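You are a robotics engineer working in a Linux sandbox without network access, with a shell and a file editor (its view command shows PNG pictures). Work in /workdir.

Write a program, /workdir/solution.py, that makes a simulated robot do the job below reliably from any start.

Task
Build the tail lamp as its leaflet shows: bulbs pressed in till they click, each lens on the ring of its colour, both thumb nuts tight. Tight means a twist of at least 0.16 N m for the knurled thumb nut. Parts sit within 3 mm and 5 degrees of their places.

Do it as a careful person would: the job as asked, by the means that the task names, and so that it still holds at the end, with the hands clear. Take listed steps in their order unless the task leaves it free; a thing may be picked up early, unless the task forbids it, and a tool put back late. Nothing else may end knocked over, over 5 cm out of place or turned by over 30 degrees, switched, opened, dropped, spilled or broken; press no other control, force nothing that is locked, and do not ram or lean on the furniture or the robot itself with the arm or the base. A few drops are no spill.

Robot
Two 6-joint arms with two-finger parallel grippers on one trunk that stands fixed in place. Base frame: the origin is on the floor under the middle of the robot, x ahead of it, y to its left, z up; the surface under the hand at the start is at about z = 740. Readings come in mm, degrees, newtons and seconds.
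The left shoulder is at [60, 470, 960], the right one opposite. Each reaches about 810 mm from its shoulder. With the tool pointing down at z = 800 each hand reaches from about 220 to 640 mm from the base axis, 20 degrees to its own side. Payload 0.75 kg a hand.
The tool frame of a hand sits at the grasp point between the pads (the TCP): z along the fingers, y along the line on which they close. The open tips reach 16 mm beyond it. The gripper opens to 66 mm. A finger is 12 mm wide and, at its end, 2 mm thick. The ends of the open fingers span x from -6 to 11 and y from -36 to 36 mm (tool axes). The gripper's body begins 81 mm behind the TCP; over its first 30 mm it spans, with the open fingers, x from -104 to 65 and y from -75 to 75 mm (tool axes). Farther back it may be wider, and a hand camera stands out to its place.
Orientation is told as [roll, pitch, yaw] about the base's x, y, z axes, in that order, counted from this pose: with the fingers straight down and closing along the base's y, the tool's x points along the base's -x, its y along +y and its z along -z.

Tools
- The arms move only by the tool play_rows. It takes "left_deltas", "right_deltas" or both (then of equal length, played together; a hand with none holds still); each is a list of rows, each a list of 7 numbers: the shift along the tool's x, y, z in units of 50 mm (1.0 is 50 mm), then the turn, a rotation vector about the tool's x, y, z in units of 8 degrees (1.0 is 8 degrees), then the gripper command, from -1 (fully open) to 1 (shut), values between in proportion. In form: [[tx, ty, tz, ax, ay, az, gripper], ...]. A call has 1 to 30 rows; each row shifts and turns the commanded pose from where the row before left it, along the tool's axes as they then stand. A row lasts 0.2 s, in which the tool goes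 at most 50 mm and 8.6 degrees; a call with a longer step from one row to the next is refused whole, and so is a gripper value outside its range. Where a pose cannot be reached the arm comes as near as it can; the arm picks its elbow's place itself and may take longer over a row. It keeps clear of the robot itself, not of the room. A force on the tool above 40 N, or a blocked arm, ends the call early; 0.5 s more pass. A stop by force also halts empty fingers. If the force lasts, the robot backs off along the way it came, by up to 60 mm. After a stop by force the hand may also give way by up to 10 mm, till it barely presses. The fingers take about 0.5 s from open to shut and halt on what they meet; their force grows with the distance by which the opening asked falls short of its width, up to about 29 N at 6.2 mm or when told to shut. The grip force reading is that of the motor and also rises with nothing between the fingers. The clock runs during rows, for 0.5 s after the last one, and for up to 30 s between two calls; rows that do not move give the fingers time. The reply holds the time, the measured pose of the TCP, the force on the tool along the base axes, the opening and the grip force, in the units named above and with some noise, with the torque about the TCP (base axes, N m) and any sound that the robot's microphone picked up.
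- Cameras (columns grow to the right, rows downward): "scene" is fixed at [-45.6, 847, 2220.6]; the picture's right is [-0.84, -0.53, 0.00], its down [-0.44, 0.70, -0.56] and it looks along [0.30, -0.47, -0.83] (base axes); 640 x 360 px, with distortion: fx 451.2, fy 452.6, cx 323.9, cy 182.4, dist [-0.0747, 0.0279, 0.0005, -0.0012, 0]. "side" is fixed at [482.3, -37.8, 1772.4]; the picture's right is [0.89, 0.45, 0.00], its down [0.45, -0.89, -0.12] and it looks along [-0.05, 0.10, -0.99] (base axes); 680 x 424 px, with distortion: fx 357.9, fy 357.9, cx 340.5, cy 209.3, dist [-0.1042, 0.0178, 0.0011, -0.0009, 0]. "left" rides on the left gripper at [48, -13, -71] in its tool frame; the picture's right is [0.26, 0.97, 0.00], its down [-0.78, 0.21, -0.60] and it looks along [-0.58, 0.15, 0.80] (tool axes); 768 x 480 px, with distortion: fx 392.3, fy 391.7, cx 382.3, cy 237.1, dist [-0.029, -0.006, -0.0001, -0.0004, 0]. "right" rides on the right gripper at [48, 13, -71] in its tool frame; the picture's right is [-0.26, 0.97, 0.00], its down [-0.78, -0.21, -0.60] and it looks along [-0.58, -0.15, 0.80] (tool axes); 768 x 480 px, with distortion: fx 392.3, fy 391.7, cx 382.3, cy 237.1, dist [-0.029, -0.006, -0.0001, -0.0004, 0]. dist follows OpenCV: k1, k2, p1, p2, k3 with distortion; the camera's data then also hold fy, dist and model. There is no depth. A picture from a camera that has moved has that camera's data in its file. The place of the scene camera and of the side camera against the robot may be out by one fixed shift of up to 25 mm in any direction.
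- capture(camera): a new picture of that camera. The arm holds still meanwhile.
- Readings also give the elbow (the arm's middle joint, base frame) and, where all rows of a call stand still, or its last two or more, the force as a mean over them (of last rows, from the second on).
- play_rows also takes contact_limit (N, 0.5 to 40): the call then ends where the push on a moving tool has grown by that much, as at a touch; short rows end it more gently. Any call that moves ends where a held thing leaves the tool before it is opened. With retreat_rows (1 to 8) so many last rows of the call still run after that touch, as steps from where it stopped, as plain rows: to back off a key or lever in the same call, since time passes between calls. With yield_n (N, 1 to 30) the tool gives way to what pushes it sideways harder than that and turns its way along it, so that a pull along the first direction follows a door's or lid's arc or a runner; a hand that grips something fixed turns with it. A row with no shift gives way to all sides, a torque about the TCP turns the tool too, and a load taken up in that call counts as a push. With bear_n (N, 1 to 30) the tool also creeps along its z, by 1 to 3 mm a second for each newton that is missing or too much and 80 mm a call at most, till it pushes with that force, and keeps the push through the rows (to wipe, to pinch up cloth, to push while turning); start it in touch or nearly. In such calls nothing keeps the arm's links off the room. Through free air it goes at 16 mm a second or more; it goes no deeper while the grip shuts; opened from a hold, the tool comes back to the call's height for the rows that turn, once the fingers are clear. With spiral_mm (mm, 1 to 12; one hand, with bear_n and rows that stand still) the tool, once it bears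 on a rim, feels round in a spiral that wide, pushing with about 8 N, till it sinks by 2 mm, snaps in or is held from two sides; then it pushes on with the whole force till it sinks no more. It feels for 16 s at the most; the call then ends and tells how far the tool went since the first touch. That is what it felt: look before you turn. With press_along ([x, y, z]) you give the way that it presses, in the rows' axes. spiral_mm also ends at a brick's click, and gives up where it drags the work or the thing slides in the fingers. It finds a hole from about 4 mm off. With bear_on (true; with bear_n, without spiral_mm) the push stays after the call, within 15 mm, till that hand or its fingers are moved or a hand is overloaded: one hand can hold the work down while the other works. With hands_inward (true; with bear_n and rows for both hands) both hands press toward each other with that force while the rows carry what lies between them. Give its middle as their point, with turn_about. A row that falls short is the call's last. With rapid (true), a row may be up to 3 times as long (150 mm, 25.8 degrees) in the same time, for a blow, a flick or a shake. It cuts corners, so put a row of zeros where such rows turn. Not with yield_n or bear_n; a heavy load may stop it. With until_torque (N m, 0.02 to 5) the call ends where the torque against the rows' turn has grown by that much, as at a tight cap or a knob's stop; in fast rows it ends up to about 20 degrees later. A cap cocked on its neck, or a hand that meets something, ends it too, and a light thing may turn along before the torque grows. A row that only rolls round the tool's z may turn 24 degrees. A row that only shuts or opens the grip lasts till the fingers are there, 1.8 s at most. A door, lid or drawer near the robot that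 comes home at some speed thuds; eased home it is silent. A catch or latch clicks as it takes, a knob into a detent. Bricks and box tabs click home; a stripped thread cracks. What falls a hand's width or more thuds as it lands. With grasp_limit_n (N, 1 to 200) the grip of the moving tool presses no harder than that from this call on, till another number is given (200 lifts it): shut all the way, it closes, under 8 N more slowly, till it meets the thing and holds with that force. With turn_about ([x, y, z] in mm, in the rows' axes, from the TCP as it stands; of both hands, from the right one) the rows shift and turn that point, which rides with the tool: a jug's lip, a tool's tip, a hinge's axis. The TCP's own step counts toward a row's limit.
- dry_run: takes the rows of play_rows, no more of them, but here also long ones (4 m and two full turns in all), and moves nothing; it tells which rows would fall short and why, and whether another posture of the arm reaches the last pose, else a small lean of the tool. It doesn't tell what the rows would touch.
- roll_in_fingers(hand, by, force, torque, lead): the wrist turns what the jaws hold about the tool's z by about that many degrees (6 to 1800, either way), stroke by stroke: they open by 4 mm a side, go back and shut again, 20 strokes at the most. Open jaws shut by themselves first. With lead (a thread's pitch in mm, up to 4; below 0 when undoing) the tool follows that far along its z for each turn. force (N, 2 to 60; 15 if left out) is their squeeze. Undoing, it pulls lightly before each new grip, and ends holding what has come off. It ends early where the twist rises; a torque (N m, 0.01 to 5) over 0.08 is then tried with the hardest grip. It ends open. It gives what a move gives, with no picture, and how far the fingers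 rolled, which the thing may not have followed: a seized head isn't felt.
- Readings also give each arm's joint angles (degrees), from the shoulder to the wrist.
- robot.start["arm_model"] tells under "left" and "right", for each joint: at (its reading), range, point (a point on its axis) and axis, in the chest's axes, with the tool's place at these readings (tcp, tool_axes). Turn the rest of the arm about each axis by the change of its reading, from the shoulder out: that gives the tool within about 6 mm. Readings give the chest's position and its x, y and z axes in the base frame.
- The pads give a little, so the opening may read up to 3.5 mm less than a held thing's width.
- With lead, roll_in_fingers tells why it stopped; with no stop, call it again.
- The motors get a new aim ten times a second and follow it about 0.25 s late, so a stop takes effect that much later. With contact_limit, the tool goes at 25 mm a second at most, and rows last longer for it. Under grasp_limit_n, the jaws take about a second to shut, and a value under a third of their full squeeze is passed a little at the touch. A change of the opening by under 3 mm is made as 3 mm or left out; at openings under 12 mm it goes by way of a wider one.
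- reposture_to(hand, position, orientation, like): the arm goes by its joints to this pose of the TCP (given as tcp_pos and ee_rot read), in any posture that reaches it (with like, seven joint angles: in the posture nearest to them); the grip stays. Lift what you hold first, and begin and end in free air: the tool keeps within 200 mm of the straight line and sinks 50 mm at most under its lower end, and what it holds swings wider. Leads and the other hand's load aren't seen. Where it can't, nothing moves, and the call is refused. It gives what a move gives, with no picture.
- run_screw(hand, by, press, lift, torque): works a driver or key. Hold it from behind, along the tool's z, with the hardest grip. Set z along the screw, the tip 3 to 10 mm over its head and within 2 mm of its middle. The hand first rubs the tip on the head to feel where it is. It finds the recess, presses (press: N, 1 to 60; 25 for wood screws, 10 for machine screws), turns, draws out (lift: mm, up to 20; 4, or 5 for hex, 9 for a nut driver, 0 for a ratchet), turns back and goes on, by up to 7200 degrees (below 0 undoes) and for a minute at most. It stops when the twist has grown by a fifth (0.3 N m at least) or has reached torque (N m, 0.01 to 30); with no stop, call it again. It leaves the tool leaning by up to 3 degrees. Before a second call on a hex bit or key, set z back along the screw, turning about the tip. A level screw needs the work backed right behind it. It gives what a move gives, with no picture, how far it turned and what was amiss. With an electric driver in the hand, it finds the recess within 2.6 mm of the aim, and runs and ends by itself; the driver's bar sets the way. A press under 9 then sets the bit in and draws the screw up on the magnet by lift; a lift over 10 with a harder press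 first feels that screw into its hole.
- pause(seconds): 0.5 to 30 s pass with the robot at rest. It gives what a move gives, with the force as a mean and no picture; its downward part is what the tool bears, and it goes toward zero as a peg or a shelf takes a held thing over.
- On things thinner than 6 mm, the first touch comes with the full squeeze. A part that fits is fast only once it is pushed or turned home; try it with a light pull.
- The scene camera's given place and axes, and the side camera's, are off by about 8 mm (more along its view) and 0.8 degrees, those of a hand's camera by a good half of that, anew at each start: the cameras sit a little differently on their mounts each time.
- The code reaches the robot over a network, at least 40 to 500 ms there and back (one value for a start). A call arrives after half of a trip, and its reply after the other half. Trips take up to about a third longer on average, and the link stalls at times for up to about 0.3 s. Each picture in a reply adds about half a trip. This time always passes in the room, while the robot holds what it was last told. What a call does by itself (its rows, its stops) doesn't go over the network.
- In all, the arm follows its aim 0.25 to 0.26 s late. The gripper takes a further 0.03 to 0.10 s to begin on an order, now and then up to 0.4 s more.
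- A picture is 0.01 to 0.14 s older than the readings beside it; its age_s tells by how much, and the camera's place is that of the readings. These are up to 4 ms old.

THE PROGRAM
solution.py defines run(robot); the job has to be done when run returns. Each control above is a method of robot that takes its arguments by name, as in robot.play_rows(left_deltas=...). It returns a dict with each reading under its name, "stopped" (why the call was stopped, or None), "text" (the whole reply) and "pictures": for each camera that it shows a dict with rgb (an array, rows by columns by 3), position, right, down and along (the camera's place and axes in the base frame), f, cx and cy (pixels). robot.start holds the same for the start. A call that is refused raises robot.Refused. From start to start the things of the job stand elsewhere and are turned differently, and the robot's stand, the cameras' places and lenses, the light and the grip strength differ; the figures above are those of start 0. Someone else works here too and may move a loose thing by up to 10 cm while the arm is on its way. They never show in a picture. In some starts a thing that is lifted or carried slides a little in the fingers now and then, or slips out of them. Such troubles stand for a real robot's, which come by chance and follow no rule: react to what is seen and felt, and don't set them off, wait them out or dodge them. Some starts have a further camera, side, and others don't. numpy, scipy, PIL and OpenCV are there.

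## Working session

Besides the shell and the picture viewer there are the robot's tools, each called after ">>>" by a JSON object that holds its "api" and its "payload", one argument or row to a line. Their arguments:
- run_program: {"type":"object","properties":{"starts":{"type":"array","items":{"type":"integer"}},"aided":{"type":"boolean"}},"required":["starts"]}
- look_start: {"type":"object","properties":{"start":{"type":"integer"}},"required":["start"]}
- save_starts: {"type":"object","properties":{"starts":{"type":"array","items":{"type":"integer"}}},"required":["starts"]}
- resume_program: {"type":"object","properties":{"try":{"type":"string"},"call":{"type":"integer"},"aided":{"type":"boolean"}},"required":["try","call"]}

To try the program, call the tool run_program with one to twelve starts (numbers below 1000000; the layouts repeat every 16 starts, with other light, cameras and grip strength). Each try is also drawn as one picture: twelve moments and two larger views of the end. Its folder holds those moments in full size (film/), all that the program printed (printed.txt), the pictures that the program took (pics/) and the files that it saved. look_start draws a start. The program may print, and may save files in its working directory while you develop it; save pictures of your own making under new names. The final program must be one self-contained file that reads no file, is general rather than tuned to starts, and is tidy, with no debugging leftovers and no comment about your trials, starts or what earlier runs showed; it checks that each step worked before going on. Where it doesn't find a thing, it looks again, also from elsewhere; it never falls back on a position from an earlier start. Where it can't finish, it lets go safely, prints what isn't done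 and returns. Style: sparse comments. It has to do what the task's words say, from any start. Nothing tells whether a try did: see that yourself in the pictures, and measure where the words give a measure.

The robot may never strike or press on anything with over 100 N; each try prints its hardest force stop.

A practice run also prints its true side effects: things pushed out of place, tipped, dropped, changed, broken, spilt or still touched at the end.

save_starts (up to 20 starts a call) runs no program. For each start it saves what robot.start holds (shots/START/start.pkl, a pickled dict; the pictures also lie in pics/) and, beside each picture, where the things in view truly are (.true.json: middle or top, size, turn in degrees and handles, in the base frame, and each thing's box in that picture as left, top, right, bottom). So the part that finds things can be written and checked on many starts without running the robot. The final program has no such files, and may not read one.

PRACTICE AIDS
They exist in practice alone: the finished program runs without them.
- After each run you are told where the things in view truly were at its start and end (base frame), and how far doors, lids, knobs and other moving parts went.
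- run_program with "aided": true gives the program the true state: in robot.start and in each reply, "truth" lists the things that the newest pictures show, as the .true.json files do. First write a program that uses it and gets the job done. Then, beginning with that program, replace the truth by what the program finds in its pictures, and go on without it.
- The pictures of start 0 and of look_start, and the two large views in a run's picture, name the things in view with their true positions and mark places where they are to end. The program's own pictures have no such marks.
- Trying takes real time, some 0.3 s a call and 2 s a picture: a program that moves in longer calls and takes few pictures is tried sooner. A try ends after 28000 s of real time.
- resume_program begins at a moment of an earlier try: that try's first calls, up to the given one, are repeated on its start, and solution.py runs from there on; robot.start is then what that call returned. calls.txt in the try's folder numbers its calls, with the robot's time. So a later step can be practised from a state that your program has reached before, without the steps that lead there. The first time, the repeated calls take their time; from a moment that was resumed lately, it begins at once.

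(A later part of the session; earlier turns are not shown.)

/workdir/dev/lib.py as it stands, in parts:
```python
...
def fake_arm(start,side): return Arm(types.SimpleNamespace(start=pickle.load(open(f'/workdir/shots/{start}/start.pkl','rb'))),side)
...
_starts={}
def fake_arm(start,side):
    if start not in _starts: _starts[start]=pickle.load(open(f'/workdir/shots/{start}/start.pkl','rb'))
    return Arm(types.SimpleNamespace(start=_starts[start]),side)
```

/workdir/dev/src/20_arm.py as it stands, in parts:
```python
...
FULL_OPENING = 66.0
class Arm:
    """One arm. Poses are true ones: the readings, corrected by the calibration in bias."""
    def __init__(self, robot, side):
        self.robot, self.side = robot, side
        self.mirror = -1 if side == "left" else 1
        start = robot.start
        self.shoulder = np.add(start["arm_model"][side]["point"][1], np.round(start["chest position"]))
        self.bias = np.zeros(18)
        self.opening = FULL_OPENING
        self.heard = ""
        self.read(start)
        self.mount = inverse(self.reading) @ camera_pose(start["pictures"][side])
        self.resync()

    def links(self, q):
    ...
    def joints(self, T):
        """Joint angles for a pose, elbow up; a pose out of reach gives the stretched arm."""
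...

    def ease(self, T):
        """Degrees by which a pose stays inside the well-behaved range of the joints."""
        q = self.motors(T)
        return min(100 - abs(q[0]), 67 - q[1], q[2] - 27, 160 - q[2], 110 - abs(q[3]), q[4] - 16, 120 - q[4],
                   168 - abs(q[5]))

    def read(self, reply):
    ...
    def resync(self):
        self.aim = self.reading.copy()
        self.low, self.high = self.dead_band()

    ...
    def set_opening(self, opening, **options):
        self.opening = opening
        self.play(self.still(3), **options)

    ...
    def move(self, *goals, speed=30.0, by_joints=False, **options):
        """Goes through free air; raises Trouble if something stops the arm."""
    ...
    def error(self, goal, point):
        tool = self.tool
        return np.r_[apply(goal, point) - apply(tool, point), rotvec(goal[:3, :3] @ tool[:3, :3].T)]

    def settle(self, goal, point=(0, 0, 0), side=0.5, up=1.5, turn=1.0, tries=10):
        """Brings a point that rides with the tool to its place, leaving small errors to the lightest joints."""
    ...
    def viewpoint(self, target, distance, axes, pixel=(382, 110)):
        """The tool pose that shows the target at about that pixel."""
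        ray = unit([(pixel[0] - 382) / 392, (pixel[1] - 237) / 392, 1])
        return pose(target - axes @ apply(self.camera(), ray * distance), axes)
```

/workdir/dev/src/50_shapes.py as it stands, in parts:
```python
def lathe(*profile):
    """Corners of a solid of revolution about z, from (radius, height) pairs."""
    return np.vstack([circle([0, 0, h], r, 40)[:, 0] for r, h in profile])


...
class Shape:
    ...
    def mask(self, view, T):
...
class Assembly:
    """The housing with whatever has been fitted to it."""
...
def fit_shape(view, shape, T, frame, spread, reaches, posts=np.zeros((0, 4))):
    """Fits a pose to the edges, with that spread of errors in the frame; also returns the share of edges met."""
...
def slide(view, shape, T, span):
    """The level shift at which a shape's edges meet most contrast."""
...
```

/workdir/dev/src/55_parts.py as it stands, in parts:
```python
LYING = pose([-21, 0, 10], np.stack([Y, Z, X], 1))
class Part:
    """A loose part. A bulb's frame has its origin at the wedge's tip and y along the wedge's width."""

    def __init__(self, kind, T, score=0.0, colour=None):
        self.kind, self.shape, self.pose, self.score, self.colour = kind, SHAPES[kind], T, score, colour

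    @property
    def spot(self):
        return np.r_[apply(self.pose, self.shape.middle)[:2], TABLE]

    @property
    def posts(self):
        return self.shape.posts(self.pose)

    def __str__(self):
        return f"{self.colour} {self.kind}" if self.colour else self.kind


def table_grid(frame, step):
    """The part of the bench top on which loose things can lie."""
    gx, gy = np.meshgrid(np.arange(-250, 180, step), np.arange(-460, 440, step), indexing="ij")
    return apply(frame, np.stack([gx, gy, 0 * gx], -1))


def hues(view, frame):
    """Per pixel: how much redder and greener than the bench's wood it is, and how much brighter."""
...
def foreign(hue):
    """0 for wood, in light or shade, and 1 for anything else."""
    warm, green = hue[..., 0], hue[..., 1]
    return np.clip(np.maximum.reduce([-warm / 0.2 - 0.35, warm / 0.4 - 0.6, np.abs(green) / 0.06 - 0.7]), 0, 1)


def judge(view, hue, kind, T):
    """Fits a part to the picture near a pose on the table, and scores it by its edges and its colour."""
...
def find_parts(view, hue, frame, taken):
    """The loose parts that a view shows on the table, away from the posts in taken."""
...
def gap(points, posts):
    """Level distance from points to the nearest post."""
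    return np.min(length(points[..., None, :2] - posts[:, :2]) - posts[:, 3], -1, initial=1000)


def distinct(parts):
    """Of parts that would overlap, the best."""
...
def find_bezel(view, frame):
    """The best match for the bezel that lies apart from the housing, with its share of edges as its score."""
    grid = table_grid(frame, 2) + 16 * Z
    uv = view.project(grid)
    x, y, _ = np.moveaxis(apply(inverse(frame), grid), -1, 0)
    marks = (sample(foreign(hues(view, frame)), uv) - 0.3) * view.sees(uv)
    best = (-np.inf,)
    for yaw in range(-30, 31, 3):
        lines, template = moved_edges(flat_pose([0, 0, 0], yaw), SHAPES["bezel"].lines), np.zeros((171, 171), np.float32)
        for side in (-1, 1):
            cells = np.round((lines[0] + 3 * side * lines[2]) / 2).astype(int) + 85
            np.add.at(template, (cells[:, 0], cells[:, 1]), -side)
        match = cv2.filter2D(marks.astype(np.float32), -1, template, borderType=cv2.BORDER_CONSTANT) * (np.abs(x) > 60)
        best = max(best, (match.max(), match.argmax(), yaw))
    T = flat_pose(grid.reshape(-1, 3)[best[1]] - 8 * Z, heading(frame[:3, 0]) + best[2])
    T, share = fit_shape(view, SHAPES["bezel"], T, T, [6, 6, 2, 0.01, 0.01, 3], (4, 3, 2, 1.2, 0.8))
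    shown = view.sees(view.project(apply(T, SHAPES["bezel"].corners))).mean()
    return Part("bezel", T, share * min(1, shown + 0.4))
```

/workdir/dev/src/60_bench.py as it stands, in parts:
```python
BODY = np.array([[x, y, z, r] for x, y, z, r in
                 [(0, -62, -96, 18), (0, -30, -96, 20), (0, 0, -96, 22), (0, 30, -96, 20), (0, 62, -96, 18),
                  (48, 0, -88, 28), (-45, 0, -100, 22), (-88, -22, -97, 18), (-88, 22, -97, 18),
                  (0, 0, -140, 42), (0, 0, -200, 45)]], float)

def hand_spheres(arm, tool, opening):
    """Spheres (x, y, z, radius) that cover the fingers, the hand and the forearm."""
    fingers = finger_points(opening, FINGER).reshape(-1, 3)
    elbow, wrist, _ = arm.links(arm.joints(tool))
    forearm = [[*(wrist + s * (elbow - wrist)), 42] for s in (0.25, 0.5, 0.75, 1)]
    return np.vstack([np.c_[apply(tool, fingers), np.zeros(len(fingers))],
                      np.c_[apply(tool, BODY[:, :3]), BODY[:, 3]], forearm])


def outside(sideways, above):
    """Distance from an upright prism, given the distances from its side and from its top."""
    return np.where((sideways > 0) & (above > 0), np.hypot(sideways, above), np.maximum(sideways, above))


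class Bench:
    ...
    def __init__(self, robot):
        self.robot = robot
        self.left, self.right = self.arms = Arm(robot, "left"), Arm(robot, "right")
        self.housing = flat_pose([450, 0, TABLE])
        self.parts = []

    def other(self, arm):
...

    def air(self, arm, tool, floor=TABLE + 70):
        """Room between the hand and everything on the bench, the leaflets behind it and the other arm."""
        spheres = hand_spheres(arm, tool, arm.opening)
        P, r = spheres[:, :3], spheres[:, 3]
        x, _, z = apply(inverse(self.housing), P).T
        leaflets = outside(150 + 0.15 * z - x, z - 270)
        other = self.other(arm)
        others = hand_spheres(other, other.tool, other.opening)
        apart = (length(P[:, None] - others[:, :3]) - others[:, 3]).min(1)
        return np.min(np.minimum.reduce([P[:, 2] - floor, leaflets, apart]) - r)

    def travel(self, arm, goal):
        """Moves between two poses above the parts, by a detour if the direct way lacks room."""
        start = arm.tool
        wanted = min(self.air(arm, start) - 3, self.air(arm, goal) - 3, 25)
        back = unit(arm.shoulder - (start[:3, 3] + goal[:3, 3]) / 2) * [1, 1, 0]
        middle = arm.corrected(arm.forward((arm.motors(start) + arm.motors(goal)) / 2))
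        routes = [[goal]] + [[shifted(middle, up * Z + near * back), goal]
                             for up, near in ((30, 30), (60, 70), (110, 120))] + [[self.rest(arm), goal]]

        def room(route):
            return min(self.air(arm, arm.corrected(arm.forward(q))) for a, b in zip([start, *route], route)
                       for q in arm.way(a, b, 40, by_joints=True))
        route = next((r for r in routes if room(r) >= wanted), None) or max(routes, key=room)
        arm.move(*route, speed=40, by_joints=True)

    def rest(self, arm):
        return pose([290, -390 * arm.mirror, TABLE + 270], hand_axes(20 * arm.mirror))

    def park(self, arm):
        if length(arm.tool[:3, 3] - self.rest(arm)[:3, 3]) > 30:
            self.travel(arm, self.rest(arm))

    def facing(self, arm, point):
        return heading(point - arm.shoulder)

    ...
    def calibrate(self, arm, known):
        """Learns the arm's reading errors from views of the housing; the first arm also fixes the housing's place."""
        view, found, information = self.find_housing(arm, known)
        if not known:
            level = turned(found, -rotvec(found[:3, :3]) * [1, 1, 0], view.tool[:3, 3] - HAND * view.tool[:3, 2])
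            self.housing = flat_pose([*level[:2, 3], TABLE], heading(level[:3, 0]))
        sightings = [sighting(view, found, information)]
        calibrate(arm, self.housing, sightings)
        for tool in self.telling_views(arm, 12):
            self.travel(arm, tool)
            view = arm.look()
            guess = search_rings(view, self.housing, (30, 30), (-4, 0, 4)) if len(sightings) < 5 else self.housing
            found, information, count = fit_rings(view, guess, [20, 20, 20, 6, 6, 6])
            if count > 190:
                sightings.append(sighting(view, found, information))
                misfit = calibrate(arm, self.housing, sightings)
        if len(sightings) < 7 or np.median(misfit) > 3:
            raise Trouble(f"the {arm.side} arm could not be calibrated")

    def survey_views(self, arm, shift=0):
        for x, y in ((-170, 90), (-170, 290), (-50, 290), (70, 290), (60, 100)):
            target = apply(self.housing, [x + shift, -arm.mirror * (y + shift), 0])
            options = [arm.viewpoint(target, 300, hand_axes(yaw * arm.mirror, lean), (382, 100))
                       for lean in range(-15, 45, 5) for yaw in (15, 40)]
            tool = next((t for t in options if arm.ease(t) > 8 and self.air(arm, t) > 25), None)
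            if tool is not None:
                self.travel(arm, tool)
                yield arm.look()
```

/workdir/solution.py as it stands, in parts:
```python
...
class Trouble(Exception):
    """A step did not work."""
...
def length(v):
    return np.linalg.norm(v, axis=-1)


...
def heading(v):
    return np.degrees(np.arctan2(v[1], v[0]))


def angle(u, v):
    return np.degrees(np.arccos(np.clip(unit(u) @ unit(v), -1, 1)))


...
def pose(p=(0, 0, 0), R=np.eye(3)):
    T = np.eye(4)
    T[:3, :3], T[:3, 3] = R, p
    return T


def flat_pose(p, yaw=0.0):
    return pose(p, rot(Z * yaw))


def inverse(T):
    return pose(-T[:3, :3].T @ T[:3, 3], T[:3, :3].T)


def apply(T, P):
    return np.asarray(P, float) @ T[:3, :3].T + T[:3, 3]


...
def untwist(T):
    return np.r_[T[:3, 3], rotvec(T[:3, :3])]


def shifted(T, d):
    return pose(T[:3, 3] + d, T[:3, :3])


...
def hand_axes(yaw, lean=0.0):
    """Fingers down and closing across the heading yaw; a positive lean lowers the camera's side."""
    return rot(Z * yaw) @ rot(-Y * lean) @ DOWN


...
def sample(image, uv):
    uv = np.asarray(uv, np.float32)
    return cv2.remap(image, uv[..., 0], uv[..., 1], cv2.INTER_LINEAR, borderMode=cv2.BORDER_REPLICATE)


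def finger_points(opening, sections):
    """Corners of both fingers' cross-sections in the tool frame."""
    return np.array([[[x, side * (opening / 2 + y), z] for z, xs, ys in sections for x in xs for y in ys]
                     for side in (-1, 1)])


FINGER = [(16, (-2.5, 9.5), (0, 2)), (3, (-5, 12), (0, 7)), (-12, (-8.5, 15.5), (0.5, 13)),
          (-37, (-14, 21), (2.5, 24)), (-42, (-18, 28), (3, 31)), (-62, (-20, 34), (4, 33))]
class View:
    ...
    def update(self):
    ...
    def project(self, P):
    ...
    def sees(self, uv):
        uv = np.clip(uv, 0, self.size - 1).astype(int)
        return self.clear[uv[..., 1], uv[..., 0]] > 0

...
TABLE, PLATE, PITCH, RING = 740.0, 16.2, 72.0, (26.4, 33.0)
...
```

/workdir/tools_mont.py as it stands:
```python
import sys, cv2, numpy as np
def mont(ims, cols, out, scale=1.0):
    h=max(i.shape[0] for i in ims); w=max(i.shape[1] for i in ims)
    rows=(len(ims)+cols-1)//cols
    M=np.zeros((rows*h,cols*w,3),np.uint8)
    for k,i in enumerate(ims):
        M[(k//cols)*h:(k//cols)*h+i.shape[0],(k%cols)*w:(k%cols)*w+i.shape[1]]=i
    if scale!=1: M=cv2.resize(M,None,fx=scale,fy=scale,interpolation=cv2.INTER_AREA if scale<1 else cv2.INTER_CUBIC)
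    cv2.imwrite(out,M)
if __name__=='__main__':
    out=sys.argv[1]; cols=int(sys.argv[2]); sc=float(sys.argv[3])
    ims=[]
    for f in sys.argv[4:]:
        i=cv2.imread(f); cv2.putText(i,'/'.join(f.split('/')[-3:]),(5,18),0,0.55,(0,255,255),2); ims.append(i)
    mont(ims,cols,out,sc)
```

```bash
cd /workdir && python - <<'E'
s=open('dev/src/55_parts.py').read()
a=s.index("    T, share = fit_shape(view, SHAPES[\"bezel\"]")
s=s[:a]+'''    options = []
    for y in SOCKETS:
        guess = T @ pose(y * Y)
        found, share = fit_shape(view, SHAPES["bezel"], guess, guess, [6, 6, 1, 0.01, 0.01, 3], (4, 3, 2, 1.2, 0.8))
        shown = view.sees(view.project(apply(found, SHAPES["bezel"].corners))).mean()
        options.append(Part("bezel", found, share * min(1, shown + 0.3)))
    return max(options, key=lambda part: part.score)


'''
open('dev/src/55_parts.py','w').write(s)

s=open('dev/src/20_arm.py').read()
s=s.replace('''        self.opening = FULL_OPENING
''','''        self.opening = FULL_OPENING
        self.load, self.held = None, None
''')
s=s.replace('''    def ease(self, T):''','''    @property
    def carried(self):
        return self.tool @ self.held

    def ease(self, T):''')
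open('dev/src/20_arm.py','w').write(s)

s=open('dev/src/60_bench.py').read()
a=s.index("def hand_spheres"); b=s.index("def outside")
s=s[:a]+'''def hand_spheres(arm, tool, opening):
    """Spheres (x, y, z, radius) that cover the fingers, the hand and the forearm."""
    corners = finger_points(opening, FINGER)
    middles = (corners[:, 0::4] + corners[:, 2::4]) / 2, (corners[:, 1::4] + corners[:, 3::4]) / 2
    fingers = np.hstack([corners, *middles, (corners[:, 4:16] + corners[:, :12]) / 2]).reshape(-1, 3)
    elbow, wrist, _ = arm.links(arm.joints(tool))
    forearm = [[*(wrist + s * (elbow - wrist)), 42] for s in (0.25, 0.5, 0.75, 1)]
    return np.vstack([np.c_[apply(tool, fingers), np.zeros(len(fingers))],
                      np.c_[apply(tool, BODY[:, :3]), BODY[:, 3]], forearm])


'''+s[b:]
s=s.replace('''        self.housing = flat_pose([450, 0, TABLE])
        self.parts = []
''','''        self.frame = self.housing = flat_pose([450, 0, TABLE])
        self.lamp = Assembly()
        self.parts = []
        self.bare = np.zeros(table_grid(self.frame, CELL).shape[:2], bool)
''')
a=s.index("    def air(self"); b=s.index("    def travel(self")
s=s[:a]+'''    def leaflets(self, P):
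        x, _, z = apply(inverse(self.frame), P).T
        return outside(150 + 0.15 * z - x, z - 270)

    def apart(self, arm, spheres):
        other = self.other(arm)
        others = hand_spheres(other, other.tool, other.opening)
        return (length(spheres[:, None, :3] - others[:, :3]) - others[:, 3]).min(1)

    def air(self, arm, tool, floor=TABLE + 68):
        """Room between the hand with its load and everything on the bench, the leaflets and the other arm."""
        spheres = hand_spheres(arm, tool, arm.opening)
        if arm.load:
            corners = apply(tool @ arm.held, arm.load.shape.corners)
            spheres = np.vstack([spheres, np.c_[corners, 0 * corners[:, 0]]])
        P, r = spheres[:, :3], spheres[:, 3]
        return np.min(np.minimum.reduce([P[:, 2] - floor, self.leaflets(P), self.apart(arm, spheres)]) - r)

    def posts(self, without=None):
        return np.vstack([self.lamp.posts(self.housing)] + [part.posts for part in self.parts if part is not without])

    def obstacles(self, near, without=None):
        """Posts for all that stands near a point, known or not."""
        unknown = cv2.morphologyEx(np.uint8(~self.bare), cv2.MORPH_OPEN, np.ones((2, 2), np.uint8)) > 0
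        cells = table_grid(self.frame, CELL)[unknown]
        posts = np.vstack([self.posts(without), np.c_[cells + 16 * Z, np.full(len(cells), CELL / 2)]])
        return posts[length(posts[:, :2] - near[:2]) - posts[:, 3] < np.where(posts[:, 2] > TABLE + 17, 190, 75)]

    def room(self, arm, tool, opening, posts):
        """Room round a hand that is down among the things."""
        spheres = hand_spheres(arm, tool, opening)
        P, r = spheres[:, :3], spheres[:, 3]
        low = P[:, 2] - r < TABLE + 90
        things = outside(length(P[low, None, :2] - posts[:, :2]) - posts[:, 3], P[low, 2:] - posts[:, 2]) - r[low, None]
        return min(things.min(initial=50), np.min(self.leaflets(P) - r), np.min((P[:, 2] - TABLE - r)[r > 0]) - 10)

'''+s[b:]
s=s.replace('''            self.housing = flat_pose([*level[:2, 3], TABLE], heading(level[:3, 0]))''','''            self.frame = self.housing = flat_pose([*level[:2, 3], TABLE], heading(level[:3, 0]))''')
a=s.index("    def survey_views")
s=s[:a]+'''    def viewpoints(self, arm, target, distance, row=110, yaws=(0, 25, -25, 50, -50)):
        """Poses that show the target, the steepest view first."""
        for lean, yaw in itertools.product(range(-15, 50, 10), yaws):
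            tool = arm.viewpoint(target, distance, hand_axes(self.facing(arm, target) - yaw * arm.mirror, lean), (382, row))
            if arm.ease(tool) > 7 and self.air(arm, tool) > 15:
                yield tool

    def look_from(self, arm, tool):
        self.travel(arm, tool)
        return arm.look()

    def clear_around(self, posts):
        self.bare |= gap(table_grid(self.frame, CELL), posts + np.outer(0.7 * (posts[:, 2] - TABLE), [0, 0, 0, 1])) < 8

    def covered(self, view, spots, shift=np.eye(4)):
        """The spots at which a part would show well, also if the camera had moved by shift."""
        around = apply(inverse(shift), spots[:, None] + lathe((20, 0), (20, 30))[::8])
        eye = apply(shift, view.eye)
        return view.sees(view.project(around)).all(1) & (length(spots - eye) < 1.6 * (eye[2] - TABLE))

    def note(self, view):
        """Brings the list of loose parts and the map of bare bench up to date from a view."""
        hue, grid = hues(view, self.frame), table_grid(self.frame, CELL)
        uv = view.project(grid)
        self.bare |= view.sees(uv) & (sample(foreign(hue), uv) < 0.5)
        bezels = [part for part in self.parts if part.kind == "bezel"]
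        taken = np.vstack([self.lamp.posts(self.housing)] + [part.posts for part in bezels])
        known = [judge(view, hue, part.kind, part.pose) if self.covered(view, part.spot[None])[0] else part
                 for part in self.parts if part.kind != "bezel"]
        self.parts = bezels + distinct([part for part in known if part.score > 0.4] + find_parts(view, hue, self.frame, taken))
        self.clear_around(self.posts())

    def sweep(self, arm, spots, height=270):
        """Looks from one place after another until the spots were all in view; yields after each look."""
        view = arm.look()
        targets = spots[np.random.default_rng().permutation(len(spots))[:40]]
        options = [tool for target in targets for yaw in (-10, 35)
                   for tool in itertools.islice(self.viewpoints(arm, target, height, 100, [yaw]), 1)]
        shows = np.array([self.covered(view, spots, tool @ inverse(view.tool)) for tool in options])
        while options and shows.sum(1).max() > 2:
            ways = np.array([length(tool[:3, 3] - arm.tool[:3, 3]) for tool in options])
            best = np.argmax(shows.sum(1) / (ways + 500))
            shows &= ~shows[best]
            self.note(self.look_from(arm, options[best]))
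            yield

    def side_of(self, arm):
        spots = table_grid(self.frame, 22).reshape(-1, 3)
        x, y, _ = apply(inverse(self.frame), spots).T
        own = length(spots - arm.shoulder) < length(spots - self.other(arm).shoulder) + 30
        return spots[own & (x > -200) & (x < 135) & (y > -420) & (y < 380) & (gap(spots, self.posts()) > 15)]

    def find_bezel(self, arm):
        for x, y in ((100, 0), (100, 90), (100, -90), (-100, 0), (40, 0), (100, 180), (100, -180)):
            for tool in itertools.islice(self.viewpoints(arm, apply(self.frame, [x, y, 0]), 320, 110, (40, 20)), 1):
                bezel = find_bezel(self.look_from(arm, tool), self.frame)
                if bezel.score > 0.75:
                    self.parts = [part for part in self.parts if part.kind != "bezel"] + [bezel]
                    return bezel
        raise Trouble("the bezel was not found")


'''
s="CELL = 6.0\n"+s
open('dev/src/60_bench.py','w').write(s)
E
cat > dev/src/70_skills.py <<'E'
PAD = 3.5
WALLS = {"reflector": (4, 20, 50), "lens": (12, 32, 55.4), "nut": (2.5, 14.5, 22), "bulb": (26, 42, 20)}


def upright_grasp(kind, base, yaw, lean):
    """The tool pose that holds a standing round part by its wall."""
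    low, high, _ = WALLS[kind]
    R, a = hand_axes(yaw, lean), np.radians(lean)
    middle = (low + high) / 2
    return pose(base + middle * Z - R @ [PAD, 0, 16 - (middle - low - 6 * abs(np.sin(a))) / np.cos(a)], R)


def backed(tool, distance):
    return tool @ pose(-distance * Z)


class Worker(Bench):
    """Taking, carrying and setting down."""

    def quality(self, arm, tools, opening, posts):
        """Above 0 where the arm reaches these poses well and touches nothing."""
        ease = min(arm.ease(tool) for tool in tools)
        if ease < 0:
            return ease - 10
        return min(ease / 2, min(self.room(arm, tool, opening, posts) for tool in tools) - 1, 6)

    def best_grasp(self, arm, kind, base, lean, part=None):
        """The best way to hold an upright part there: to take that part, or else to set one down."""
        posts, options = self.obstacles(base, part), []
        opening = min(WALLS[kind][2] + (20 if part else 7), FULL_OPENING)
        for yaw in range(-80, 81, 16):
            tool = upright_grasp(kind, base, self.facing(arm, base) + yaw, lean)
            way = [tool] + [backed(tool, d) if part else shifted(tool, d * Z) for d in (20, 45, 100)]
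            options.append((self.quality(arm, way, opening, posts) - abs(yaw) / 100, tool))
        return max(options, key=lambda option: option[0])

    def plan(self, part, base, arms):
        """Arm, grasp and pose at the base for moving an upright part, with the plan's quality first."""
        plans = []
        for arm, lean in itertools.product(arms, (0, 10, 20, 28, 35, 42)):
            taking, grasp = self.best_grasp(arm, part.kind, part.pose[:3, 3], lean, part)
            if taking > -8:
                setting, target = self.best_grasp(arm, part.kind, base, lean)
                plans.append((min(taking, setting) - lean / 25, arm, grasp, target))
        return max(plans, key=lambda plan: plan[0], default=(-99,))

    def come_over(self, arm, tool):
        """Travels to the lowest pose on the way down to the tool pose that is still above everything."""
        self.travel(arm, shifted(tool, max(0, 8 - self.air(arm, shifted(tool, 0 * Z))) * Z))

    def spot_again(self, view, part):
        """Corrects a part's pose from a close view; returns how far it moved."""
        hue = hues(view, self.frame)
        options = [judge(view, hue, part.kind, part.pose)]
        if options[0].score < 0.75:
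            options.append(judge(view, hue, part.kind, shifted(part.pose, slide(view, part.shape, part.pose, 12))))
        seen = max(options, key=lambda option: option.score)
        print("   spot", part, round(seen.score, 2), seen.spot - part.spot)  #D
        if seen.score < 0.45 or seen.colour != part.colour:
            self.parts.remove(part)
            self.note(view)
            raise Trouble(f"the {part} is not where it was")
        shift, part.pose = seen.spot - part.spot, seen.pose
        return shift

    def take(self, arm, part, grasp, width):
        arm.opening = min(width + 20, FULL_OPENING)
        self.travel(arm, backed(grasp, (TABLE + 92 - grasp[2, 3]) / -grasp[2, 2]))
        grasp = shifted(grasp, self.spot_again(arm.look(), part))
        arm.move(backed(grasp, 22 + 1.2 * part.shape.middle[2] * (part.kind != "bulb")))
        grasp = shifted(grasp, self.spot_again(arm.look(), part))
        arm.move(grasp, speed=12)
        arm.settle(grasp, [PAD, 0, 10], side=1.0, up=1.0, turn=2.0)
        print("   grasp error", arm.error(grasp, [PAD, 0, 10]))  #D
        held = inverse(arm.tool) @ part.pose
        arm.set_opening(0)
        print("   width", arm.width, arm.force)  #D
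        self.parts.remove(part)
        arm.load, arm.held = part, shifted(held, -apply(held, part.shape.middle)[1] * Y)
        arm.move(shifted(grasp, (TABLE + 78 - part.pose[2, 3]) * Z), speed=20)
        if not -4.5 < arm.width - width < 2:
            raise Trouble(f"the {part} was not gripped")

    def look_at_load(self, arm):
        """Measures how the load sits in the fingers, and hides it in the view."""
        view, shape = arm.look(), arm.load.shape
        found, share = fit_shape(view, shape, view.tool @ arm.held, view.tool @ pose([PAD, 0, 5]),
                                 [3, 1, 3, 1, 5, 1], (4, 3, 2, 1.2, 0.8, 0.5))
        print("   in hand", round(share, 2), untwist(inverse(arm.held) @ inverse(view.tool) @ found))  #D
        arm.held = inverse(view.tool) @ found
        view.clear &= 1 - cv2.dilate(shape.mask(view, found), np.ones((9, 9), np.uint8))
        view.e_fit = found  #D
        return view

    def locate_lamp(self, view, reaches=(4, 3, 2, 1.2, 0.8)):
        found, share = fit_shape(view, self.lamp, self.housing, self.housing, [4, 4, 0.7, 0.1, 0.1, 1.5], reaches)
        print("   lamp", round(share, 2), untwist(inverse(self.housing) @ found))  #D
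        self.housing = flat_pose([*found[:2, 3], TABLE], heading(found[:3, 0]))
        return share

    def set_down(self, arm, target, seat):
        """Lowers the load onto a seat of the housing and lets go."""
        kind, R = arm.load.kind, target[:3, :3]
        self.travel(arm, arm.viewpoint(apply(self.housing, seat), 220, R, (382, 60)))
        self.locate_lamp(self.look_at_load(arm))

        def goal(height):
            return pose(apply(self.housing, seat) + height * Z - R @ arm.held[:3, 3], R)
        arm.move(goal(60))
        self.locate_lamp(self.look_at_load(arm))
        arm.move(goal(20), speed=15)
        self.locate_lamp(self.look_at_load(arm))
        arm.settle(goal(16), arm.held[:3, 3])
        print("   entry", arm.error(goal(16), arm.held[:3, 3]), arm.force)  #D
        for h in (11, 6, 1, -3):
            arm.move(goal(h), speed=4)
            print("   down", h, apply(inverse(self.housing), arm.carried[:3, 3]) - seat, arm.force)  #D
        self.look_at_load(arm)
        arm.set_opening(min(arm.width + 9, FULL_OPENING))
        self.lamp.members.append((arm.load.shape, pose(seat)))
        arm.load = None
        arm.move(backed(goal(0), 60), backed(goal(0), 110))
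        self.locate_lamp(arm.look())


E
cat > dev/build.py <<'E'
import sys,glob,re
src=''.join(open(f).read() for f in sorted(glob.glob('/workdir/dev/src/*.py')))
if len(sys.argv)==1: src=''.join(l for l in src.splitlines(True) if not l.rstrip().endswith('#D'))
for f in sys.argv[1:]: src+='\n'+open(f).read()
open('/workdir/solution.py','w').write(src.rstrip()+'\n')
E
cat > dev/log.py <<'E'
import pickle as _pk, time as _tm, traceback as _tb, sys as _sys
np.set_printoptions(precision=2, suppress=True, linewidth=220)
LOG = []; CHECK = []
STATE = {"clock": 0, "calls": 0, "bench": None, "truth": None}
class Proxy:
    def __init__(self, robot):
        self._r = robot; self.start = robot.start; self.Refused = robot.Refused
    def __getattr__(self, name):
        f = getattr(self._r, name)
        def call(**kw):
            r = f(**kw)
            STATE["calls"] += 1; STATE["clock"] = r.get("clock", STATE["clock"]); STATE["last"] = r
            if r.get("stopped"): print(f"   [{STATE['calls']}] {name} stopped: {r['stopped']}")
            extra = [l for l in r.get("text", "").split("\n") if any(w in l.lower() for w in ("sound", "click", "thud", "heard", "crack"))]
            if extra: print(f"   [{STATE['calls']}] heard: {extra}")
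            return r
        return call
def _name(shape): return next(k for k, v in SHAPES.items() if v is shape)
def snapshot(b):
    part = lambda p: p and (p.kind, p.pose, p.score, p.colour)
    return dict(calls=STATE["calls"], frame=b.frame, housing=b.housing, bare=np.packbits(b.bare), parts=[part(p) for p in b.parts],
                members=[(_name(s), T) for s, T in b.lamp.members], extra={k: v for k, v in b.__dict__.items() if k in ("colours", "done")},
                arms={a.side: dict(bias=a.bias.copy(), mount=a.mount, shoulder=a.shoulder, opening=a.opening, aim=a.aim, held=a.held, load=part(a.load), reading=a.reading, width=a.width) for a in b.arms})
def restore(b, S):
    b.frame, b.housing = S["frame"], S["housing"]; b.bare = np.unpackbits(S["bare"])[:b.bare.size].reshape(b.bare.shape) > 0
    b.parts = [Part(*p) for p in S["parts"]]; b.lamp.members = [(SHAPES[k], T) for k, T in S["members"]]; b.__dict__.update(S["extra"])
    for a in b.arms:
        a.__dict__.update(S["arms"][a.side]); a.load = a.load and Part(*a.load)
def checkpoint(name):
    S = snapshot(STATE["bench"]); CHECK.append((name, _pk.dumps(S))); print("== checkpoint", name, "call", STATE["calls"], "view", len(LOG), "clock", STATE["clock"])
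_look = Arm.look
def look(self):
    v = _look(self); r = STATE["last"]; b = STATE["bench"]
    f = _sys._getframe(1); tag = []
    while f and len(tag) < 5:
        if f.f_code.co_name != "look_from": tag.append(f.f_code.co_name)
        f = f.f_back
    v.index = len(LOG)
    LOG.append(dict(call=STATE["calls"], side=self.side, tag=tag, bias=self.bias.copy(), width=self.width, truth=r.get("truth"),
                    housing=b.housing.copy(), state=_pk.dumps(snapshot(b)), note=STATE.get("note"), mount=self.mount))
    if STATE.get("verbose"): print(f"  view {v.index} c{STATE['calls']} {self.side[0]} {' '.join(tag[:2])}")
    return v
Arm.look = look
def logged(robot, job):
    t = _tm.time(); real = _sys.stdout; _sys.stdout = open('out.txt', 'w', buffering=1)
    try:
        job(Proxy(robot))
    except Exception:
        _tb.print_exc(file=_sys.stdout)
    b = STATE["bench"]
    _pk.dump(dict(views=LOG, checks=CHECK, bias={a.side: a.bias for a in b.arms} if b else None, housing=b.frame if b else None,
                  truth=robot.start.get("truth")), open("log.pkl", "wb"))
    _sys.stdout.close(); _sys.stdout = real; print("".join(open("out.txt").readlines()[-2:])[-300:], end="")
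    print("calls", STATE["calls"], "pictures", len(LOG), "clock", STATE["clock"], "real", round(_tm.time() - t), "cpu", round(_tm.process_time()))
E
cat > dev/t2.py <<'E'
def job(robot):
    b = STATE["bench"] = Worker(robot)
    b.park(b.right)
    for a in b.arms:
        b.calibrate(a, a is b.right); print(a.bias)
        if a is b.left: print('bezel', b.find_bezel(a).score)
        print('views', len(list(b.sweep(a, b.side_of(a)))))
        b.park(a)
    for p in b.parts: print(p, round(p.score, 2), p.spot)
    checkpoint('surveyed'); STATE['verbose'] = True
    for y in SOCKETS[::-1]:
        seat = np.array([0, y, 16.0])
        plans = [(b.plan(p, apply(b.housing, seat), b.arms), p) for p in b.parts if p.kind == 'reflector']
        plan, p = max(plans, key=lambda x: x[0][0]); print('plan', [round(x[0][0], 1) for x in plans])
        if plan[0] < -2: continue
        _, a, grasp, target = plan; print(a.side, 'lean', angle(grasp[:3, 2], -Z))
        b.park(b.other(a)); b.take(a, p, grasp, 50); b.set_down(a, target, seat)
    for a in b.arms: b.park(a)
    checkpoint('reflectors')
def run(robot): logged(robot, job)
E
cat > dev/sim.py <<'E'
# offline smoke test: planning on a synthetic bench
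exec(open('/workdir/dev/lib.py').read())
A=pickle.load(open('/workdir/tmp/all.pkl','rb'))
def bench(k):
    if 0 not in _starts: fake_arm(0,'left')
    b=Worker(types.SimpleNamespace(start=_starts[0])); L=A[k]
    h=[t for t in L if 'housing' in t['name']][0]; b.frame=b.housing=flat_pose([*h['centre'][:2],740],h['yaw']+90)@flat_pose([5,0,0])
    for t in L:
        n=t['name']; c=[*t['centre'][:2],740]
        if 'bulb' in n: b.parts.append(Part('bulb',flat_pose(c,t['yaw']+180)@LYING,1))
        elif 'bezel' in n: b.parts.append(Part('bezel',flat_pose([*c[:2],748],t['yaw']+90),1))
        elif 'thumb' in n: b.parts.append(Part('nut',pose(c),1))
        elif 'lens' in n: b.parts.append(Part('lens',pose(c),1,n.split()[0]))
        elif 'reflector' in n: b.parts.append(Part('reflector',pose(c),1))
    x,y,_=np.moveaxis(apply(inverse(b.frame),table_grid(b.frame,CELL)),-1,0); b.bare=(x>-225)&(y<395)
    for a in b.arms: a.reading=b.rest(a); a.resync()
    return b
E
cat > dev/p1.py <<'E'
exec(open('/workdir/dev/sim.py').read())
for k in range(16):
    b=bench(k); t0=time.time(); out=[]
    for y in SOCKETS[::-1]:
        seat=np.array([0,y,16.]); plans=[(b.plan(p,apply(b.housing,seat),b.arms),p) for p in b.parts if p.kind=='reflector']
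        plan,p=max(plans,key=lambda x:x[0][0]); out.append((round(plan[0],1),plan[1].side[0],round(angle(plan[2][:3,2],-Z))))
        b.parts.remove(p); b.lamp.members.append((p.shape,pose(seat)))
    for y in SOCKETS: b.lamp.members.append((SHAPES['bulb'],pose([0,y,18])))
    for y,c in zip(SOCKETS,('white','red','orange')):
        seat=np.array([0,y,16.]); p=[p for p in b.parts if p.colour==c][0]; plan=b.plan(p,apply(b.housing,seat),b.arms); out.append((round(plan[0],1),plan[1].side[0],round(angle(plan[2][:3,2],-Z))))
        b.parts.remove(p); b.lamp.members.append((p.shape,pose(seat)))
    print(k,*[f'{a:5.1f}{s}{l:02d}' for a,s,l in out],round(time.time()-t0,1))
E
python dev/p1.py
```

```text
0   3.0l00   2.6l10   1.9l28   4.2r20   3.1l35 -25.1r00 1.6
1   2.6l10   2.2l20   1.3l42   4.8r10   4.4r20   1.2r28 1.5
2   3.0l00   2.6l10   2.2l20   5.2r00   4.8r10   4.1r28 1.6
3   3.0l00   2.6l10   1.9l28   4.8r10   4.1r28  -0.0r35 1.5
4   2.2l20   1.6l35 -15.1l42   5.2r00   4.8r10   4.0r28 1.6
5   3.0l00   3.0l00   1.9l28   4.5r20   0.5r35 -25.1r00 1.6
6   3.0l00   3.0l00   2.6l10   3.0r42 -25.1r00   4.8l10 1.7
7   3.0l00   3.0l00   2.2l20   5.2r00   4.5r20   2.0r28 1.7
8   2.6l10   2.2l20   1.3l42   5.2r00   5.2r00   4.5r20 1.6
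9   3.0l00   2.6l10   2.1l20   5.2r00   4.8r10   4.1r28 1.6
10   3.0l00   2.6l10   1.6l35   5.2r00   4.5r20   1.7r28 1.7
11   3.0l00   3.0l00   2.6l10   4.8r10   4.5l20   0.4r35 1.7
12   1.9l28   0.5l42 -26.2l28   5.2r00   5.2r00   4.8r10 1.3
13   3.0l00   3.0l00   3.0l00   4.5r20   2.9r28 -12.3r42 1.5
14   3.0l00   3.0l00   1.4l35   4.6r10   3.2r28 -12.3r42 1.5
15   3.0l00   2.6l10   1.6l35   5.2r00   4.8r10   4.5r20 1.5
```

```bash
cd /workdir && python dev/build.py dev/log.py dev/t2.py && python -c "import ast;ast.parse(open('solution.py').read())"
```

```text
(no output)
```

>>> {"api": "run_program", "payload": {
  "starts": [0,9,10],
  "aided": true
}}

```text
start 0: the program ran to its end; ended at 250 s after 168 calls; force stops 0; side effects: none; picture: runs/008_start0/film.png
truly, at the start (base frame, mm): tail lamp housing middle [496.0, 61.0, 757.0], turned -92.0 degrees; lamp reflector middle [423.0, 276.0, 750.0], turned 88.0 degrees; orange lens middle [574.0, -297.0, 765.0], turned 123.0 degrees; lamp reflector middle [515.0, 296.0, 750.0], turned -14.0 degrees; red lens middle [330.0, -144.0, 765.0], turned 9.0 degrees; lamp reflector middle [603.0, 305.0, 750.0], turned 42.0 degrees; white lens middle [427.0, -238.0, 765.0], turned 146.0 degrees; chrome bezel middle [612.0, 57.0, 752.0], turned -92.0 degrees; wedge bulb middle [444.0, 404.0, 750.0], turned 142.0 degrees; wedge bulb middle [524.0, 369.0, 750.0], turned -45.0 degrees; wedge bulb middle [321.0, 137.0, 750.0], turned 105.0 degrees; knurled thumb nut middle [401.0, -114.0, 747.0], turned -56.0 degrees; knurled thumb nut middle [411.0, 27.0, 747.0], turned 27.0 degrees
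truly, at the end (base frame, mm): tail lamp housing middle [497.0, 61.0, 757.0], turned -93.0 degrees; lamp reflector middle [501.0, -12.0, 766.0], turned 116.0 degrees; orange lens middle [574.0, -297.0, 765.0], turned 123.0 degrees; lamp reflector middle [507.0, 132.0, 766.0], turned -29.0 degrees; red lens middle [330.0, -144.0, 765.0], turned 9.0 degrees; lamp reflector middle [504.0, 60.0, 766.0], turned 63.0 degrees; white lens middle [427.0, -238.0, 765.0], turned 146.0 degrees; chrome bezel middle [612.0, 57.0, 752.0], turned -92.0 degrees; wedge bulb middle [444.0, 404.0, 750.0], turned 142.0 degrees; wedge bulb middle [524.0, 369.0, 750.0], turned -45.0 degrees; wedge bulb middle [321.0, 137.0, 750.0], turned 105.0 degrees; knurled thumb nut middle [401.0, -114.0, 747.0], turned -56.0 degrees; knurled thumb nut middle [411.0, 27.0, 747.0], turned 27.0 degrees; dirty filter middle [492.0, -454.0, 762.0], turned -89.0 degrees; wing nut middle [455.0, -628.0, 873.0], turned -92.0 degrees; air cleaner lid middle [453.0, -688.0, 866.0], turned -92.0 degrees
   lamp 0.79 [-0.23  0.25  0.22 -0.01 -0.01 -0.29]
== checkpoint reflectors call 168 view 61 clock 249.4
calls 168 pictures 61 clock 249.4 real 200 cpu 17

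start 9: the program ran to its end; ended at 204 s after 172 calls; force stops 0; side effects: none; picture: runs/008_start9/film.png
truly, at the start (base frame, mm): tail lamp housing middle [399.0, -6.0, 757.0], turned -89.0 degrees; lamp reflector middle [268.0, 192.0, 750.0], turned -93.0 degrees; orange lens middle [439.0, -234.0, 765.0], turned -99.0 degrees; lamp reflector middle [347.0, 248.0, 750.0], turned -60.0 degrees; red lens middle [410.0, -375.0, 765.0], turned 9.0 degrees; lamp reflector middle [493.0, 219.0, 750.0], turned 56.0 degrees; white lens middle [313.0, -296.0, 765.0], turned -82.0 degrees; chrome bezel middle [521.0, -3.0, 752.0], turned -89.0 degrees; wedge bulb middle [428.0, 275.0, 750.0], turned 101.0 degrees; wedge bulb middle [242.0, -181.0, 750.0], turned 114.0 degrees; wedge bulb middle [255.0, 284.0, 750.0], turned 160.0 degrees; knurled thumb nut middle [305.0, -70.0, 747.0], turned 25.0 degrees; knurled thumb nut middle [238.0, -18.0, 747.0], turned 172.0 degrees; kit box leaflet middle [660.0, -370.0, 873.0], turned 91.0 degrees; dirty filter middle [432.0, -520.0, 762.0], turned -86.0 degrees
truly, at the end (base frame, mm): tail lamp housing middle [399.0, -8.0, 757.0], turned -88.0 degrees; lamp reflector middle [406.0, -8.0, 766.0], turned -94.0 degrees; orange lens middle [439.0, -234.0, 765.0], turned -99.0 degrees; lamp reflector middle [404.0, 64.0, 766.0], turned -69.0 degrees; red lens middle [410.0, -375.0, 765.0], turned 9.0 degrees; lamp reflector middle [409.0, -79.0, 766.0], turned -19.0 degrees; white lens middle [313.0, -296.0, 765.0], turned -82.0 degrees; chrome bezel middle [521.0, -3.0, 752.0], turned -89.0 degrees; wedge bulb middle [428.0, 275.0, 750.0], turned 101.0 degrees; wedge bulb middle [242.0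, -181.0, 750.0], turned 114.0 degrees; wedge bulb middle [255.0, 284.0, 750.0], turned 160.0 degrees; knurled thumb nut middle [305.0, -70.0, 747.0], turned 25.0 degrees; knurled thumb nut middle [238.0, -18.0, 747.0], turned 172.0 degrees; dirty filter middle [432.0, -520.0, 762.0], turned -86.0 degrees; wing nut middle [405.0, -696.0, 873.0], turned -89.0 degrees; air cleaner lid middle [406.0, -756.0, 866.0], turned -89.0 degrees
   lamp 0.84 [ 1.06 -2.12  0.07 -0.01 -0.    0.32]
== checkpoint reflectors call 172 view 60 clock 204.3
calls 172 pictures 60 clock 204.3 real 179 cpu 18

start 10: the program ran to its end; ended at 232 s after 127 calls; force stops 0; side effects: none; picture: runs/008_start10/film.png
truly, at the start (base frame, mm): tail lamp housing middle [434.0, 15.0, 757.0], turned -89.0 degrees; lamp reflector middle [308.0, 381.0, 750.0], turned -30.0 degrees; orange lens middle [316.0, -347.0, 765.0], turned -20.0 degrees; lamp reflector middle [430.0, 331.0, 750.0], turned 14.0 degrees; red lens middle [324.0, -110.0, 765.0], turned 134.0 degrees; lamp reflector middle [552.0, 370.0, 750.0], turned -144.0 degrees; white lens middle [435.0, -283.0, 765.0], turned 77.0 degrees; chrome bezel middle [544.0, 54.0, 752.0], turned -89.0 degrees; wedge bulb middle [530.0, 262.0, 750.0], turned 27.0 degrees; wedge bulb middle [473.0, 243.0, 750.0], turned 92.0 degrees; wedge bulb middle [408.0, -179.0, 750.0], turned 146.0 degrees; knurled thumb nut middle [407.0, 248.0, 747.0], turned -162.0 degrees; knurled thumb nut middle [517.0, -213.0, 747.0], turned 66.0 degrees; tail lamp leaflet middle [752.0, 181.0, 873.0], turned -81.0 degrees; dirty filter middle [456.0, -463.0, 762.0], turned -86.0 degrees
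truly, at the end (base frame, mm): tail lamp housing middle [436.0, 13.0, 757.0], turned -89.0 degrees; lamp reflector middle [442.0, 84.0, 766.0], turned -59.0 degrees; orange lens middle [316.0, -347.0, 765.0], turned -20.0 degrees; lamp reflector middle [443.0, 13.0, 766.0], turned -33.0 degrees; red lens middle [324.0, -110.0, 765.0], turned 134.0 degrees; lamp reflector middle [552.0, 370.0, 750.0], turned -144.0 degrees; white lens middle [435.0, -283.0, 765.0], turned 77.0 degrees; chrome bezel middle [544.0, 54.0, 752.0], turned -89.0 degrees; wedge bulb middle [530.0, 262.0, 750.0], turned 27.0 degrees; wedge bulb middle [473.0, 243.0, 750.0], turned 92.0 degrees; wedge bulb middle [408.0, -179.0, 750.0], turned 146.0 degrees; knurled thumb nut middle [407.0, 248.0, 747.0], turned -162.0 degrees; knurled thumb nut middle [517.0, -213.0, 747.0], turned 66.0 degrees; tail lamp leaflet middle [752.0, 181.0, 873.0], turned -81.0 degrees; dirty filter middle [456.0, -463.0, 762.0], turned -86.0 degrees; wing nut middle [430.0, -639.0, 873.0], turned -89.0 degrees
truly, parts that move: blue kit box left back ear turns from 90 (shut) to 0 (open) degrees: 0 at the start, 0 to 0 on the way, 0 at the end
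    raise Trouble(f"the {part} is not where it was")
<run_path>.Trouble: the reflector is not where it was
calls 127 pictures 54 clock 231.1 real 167 cpu 16
```

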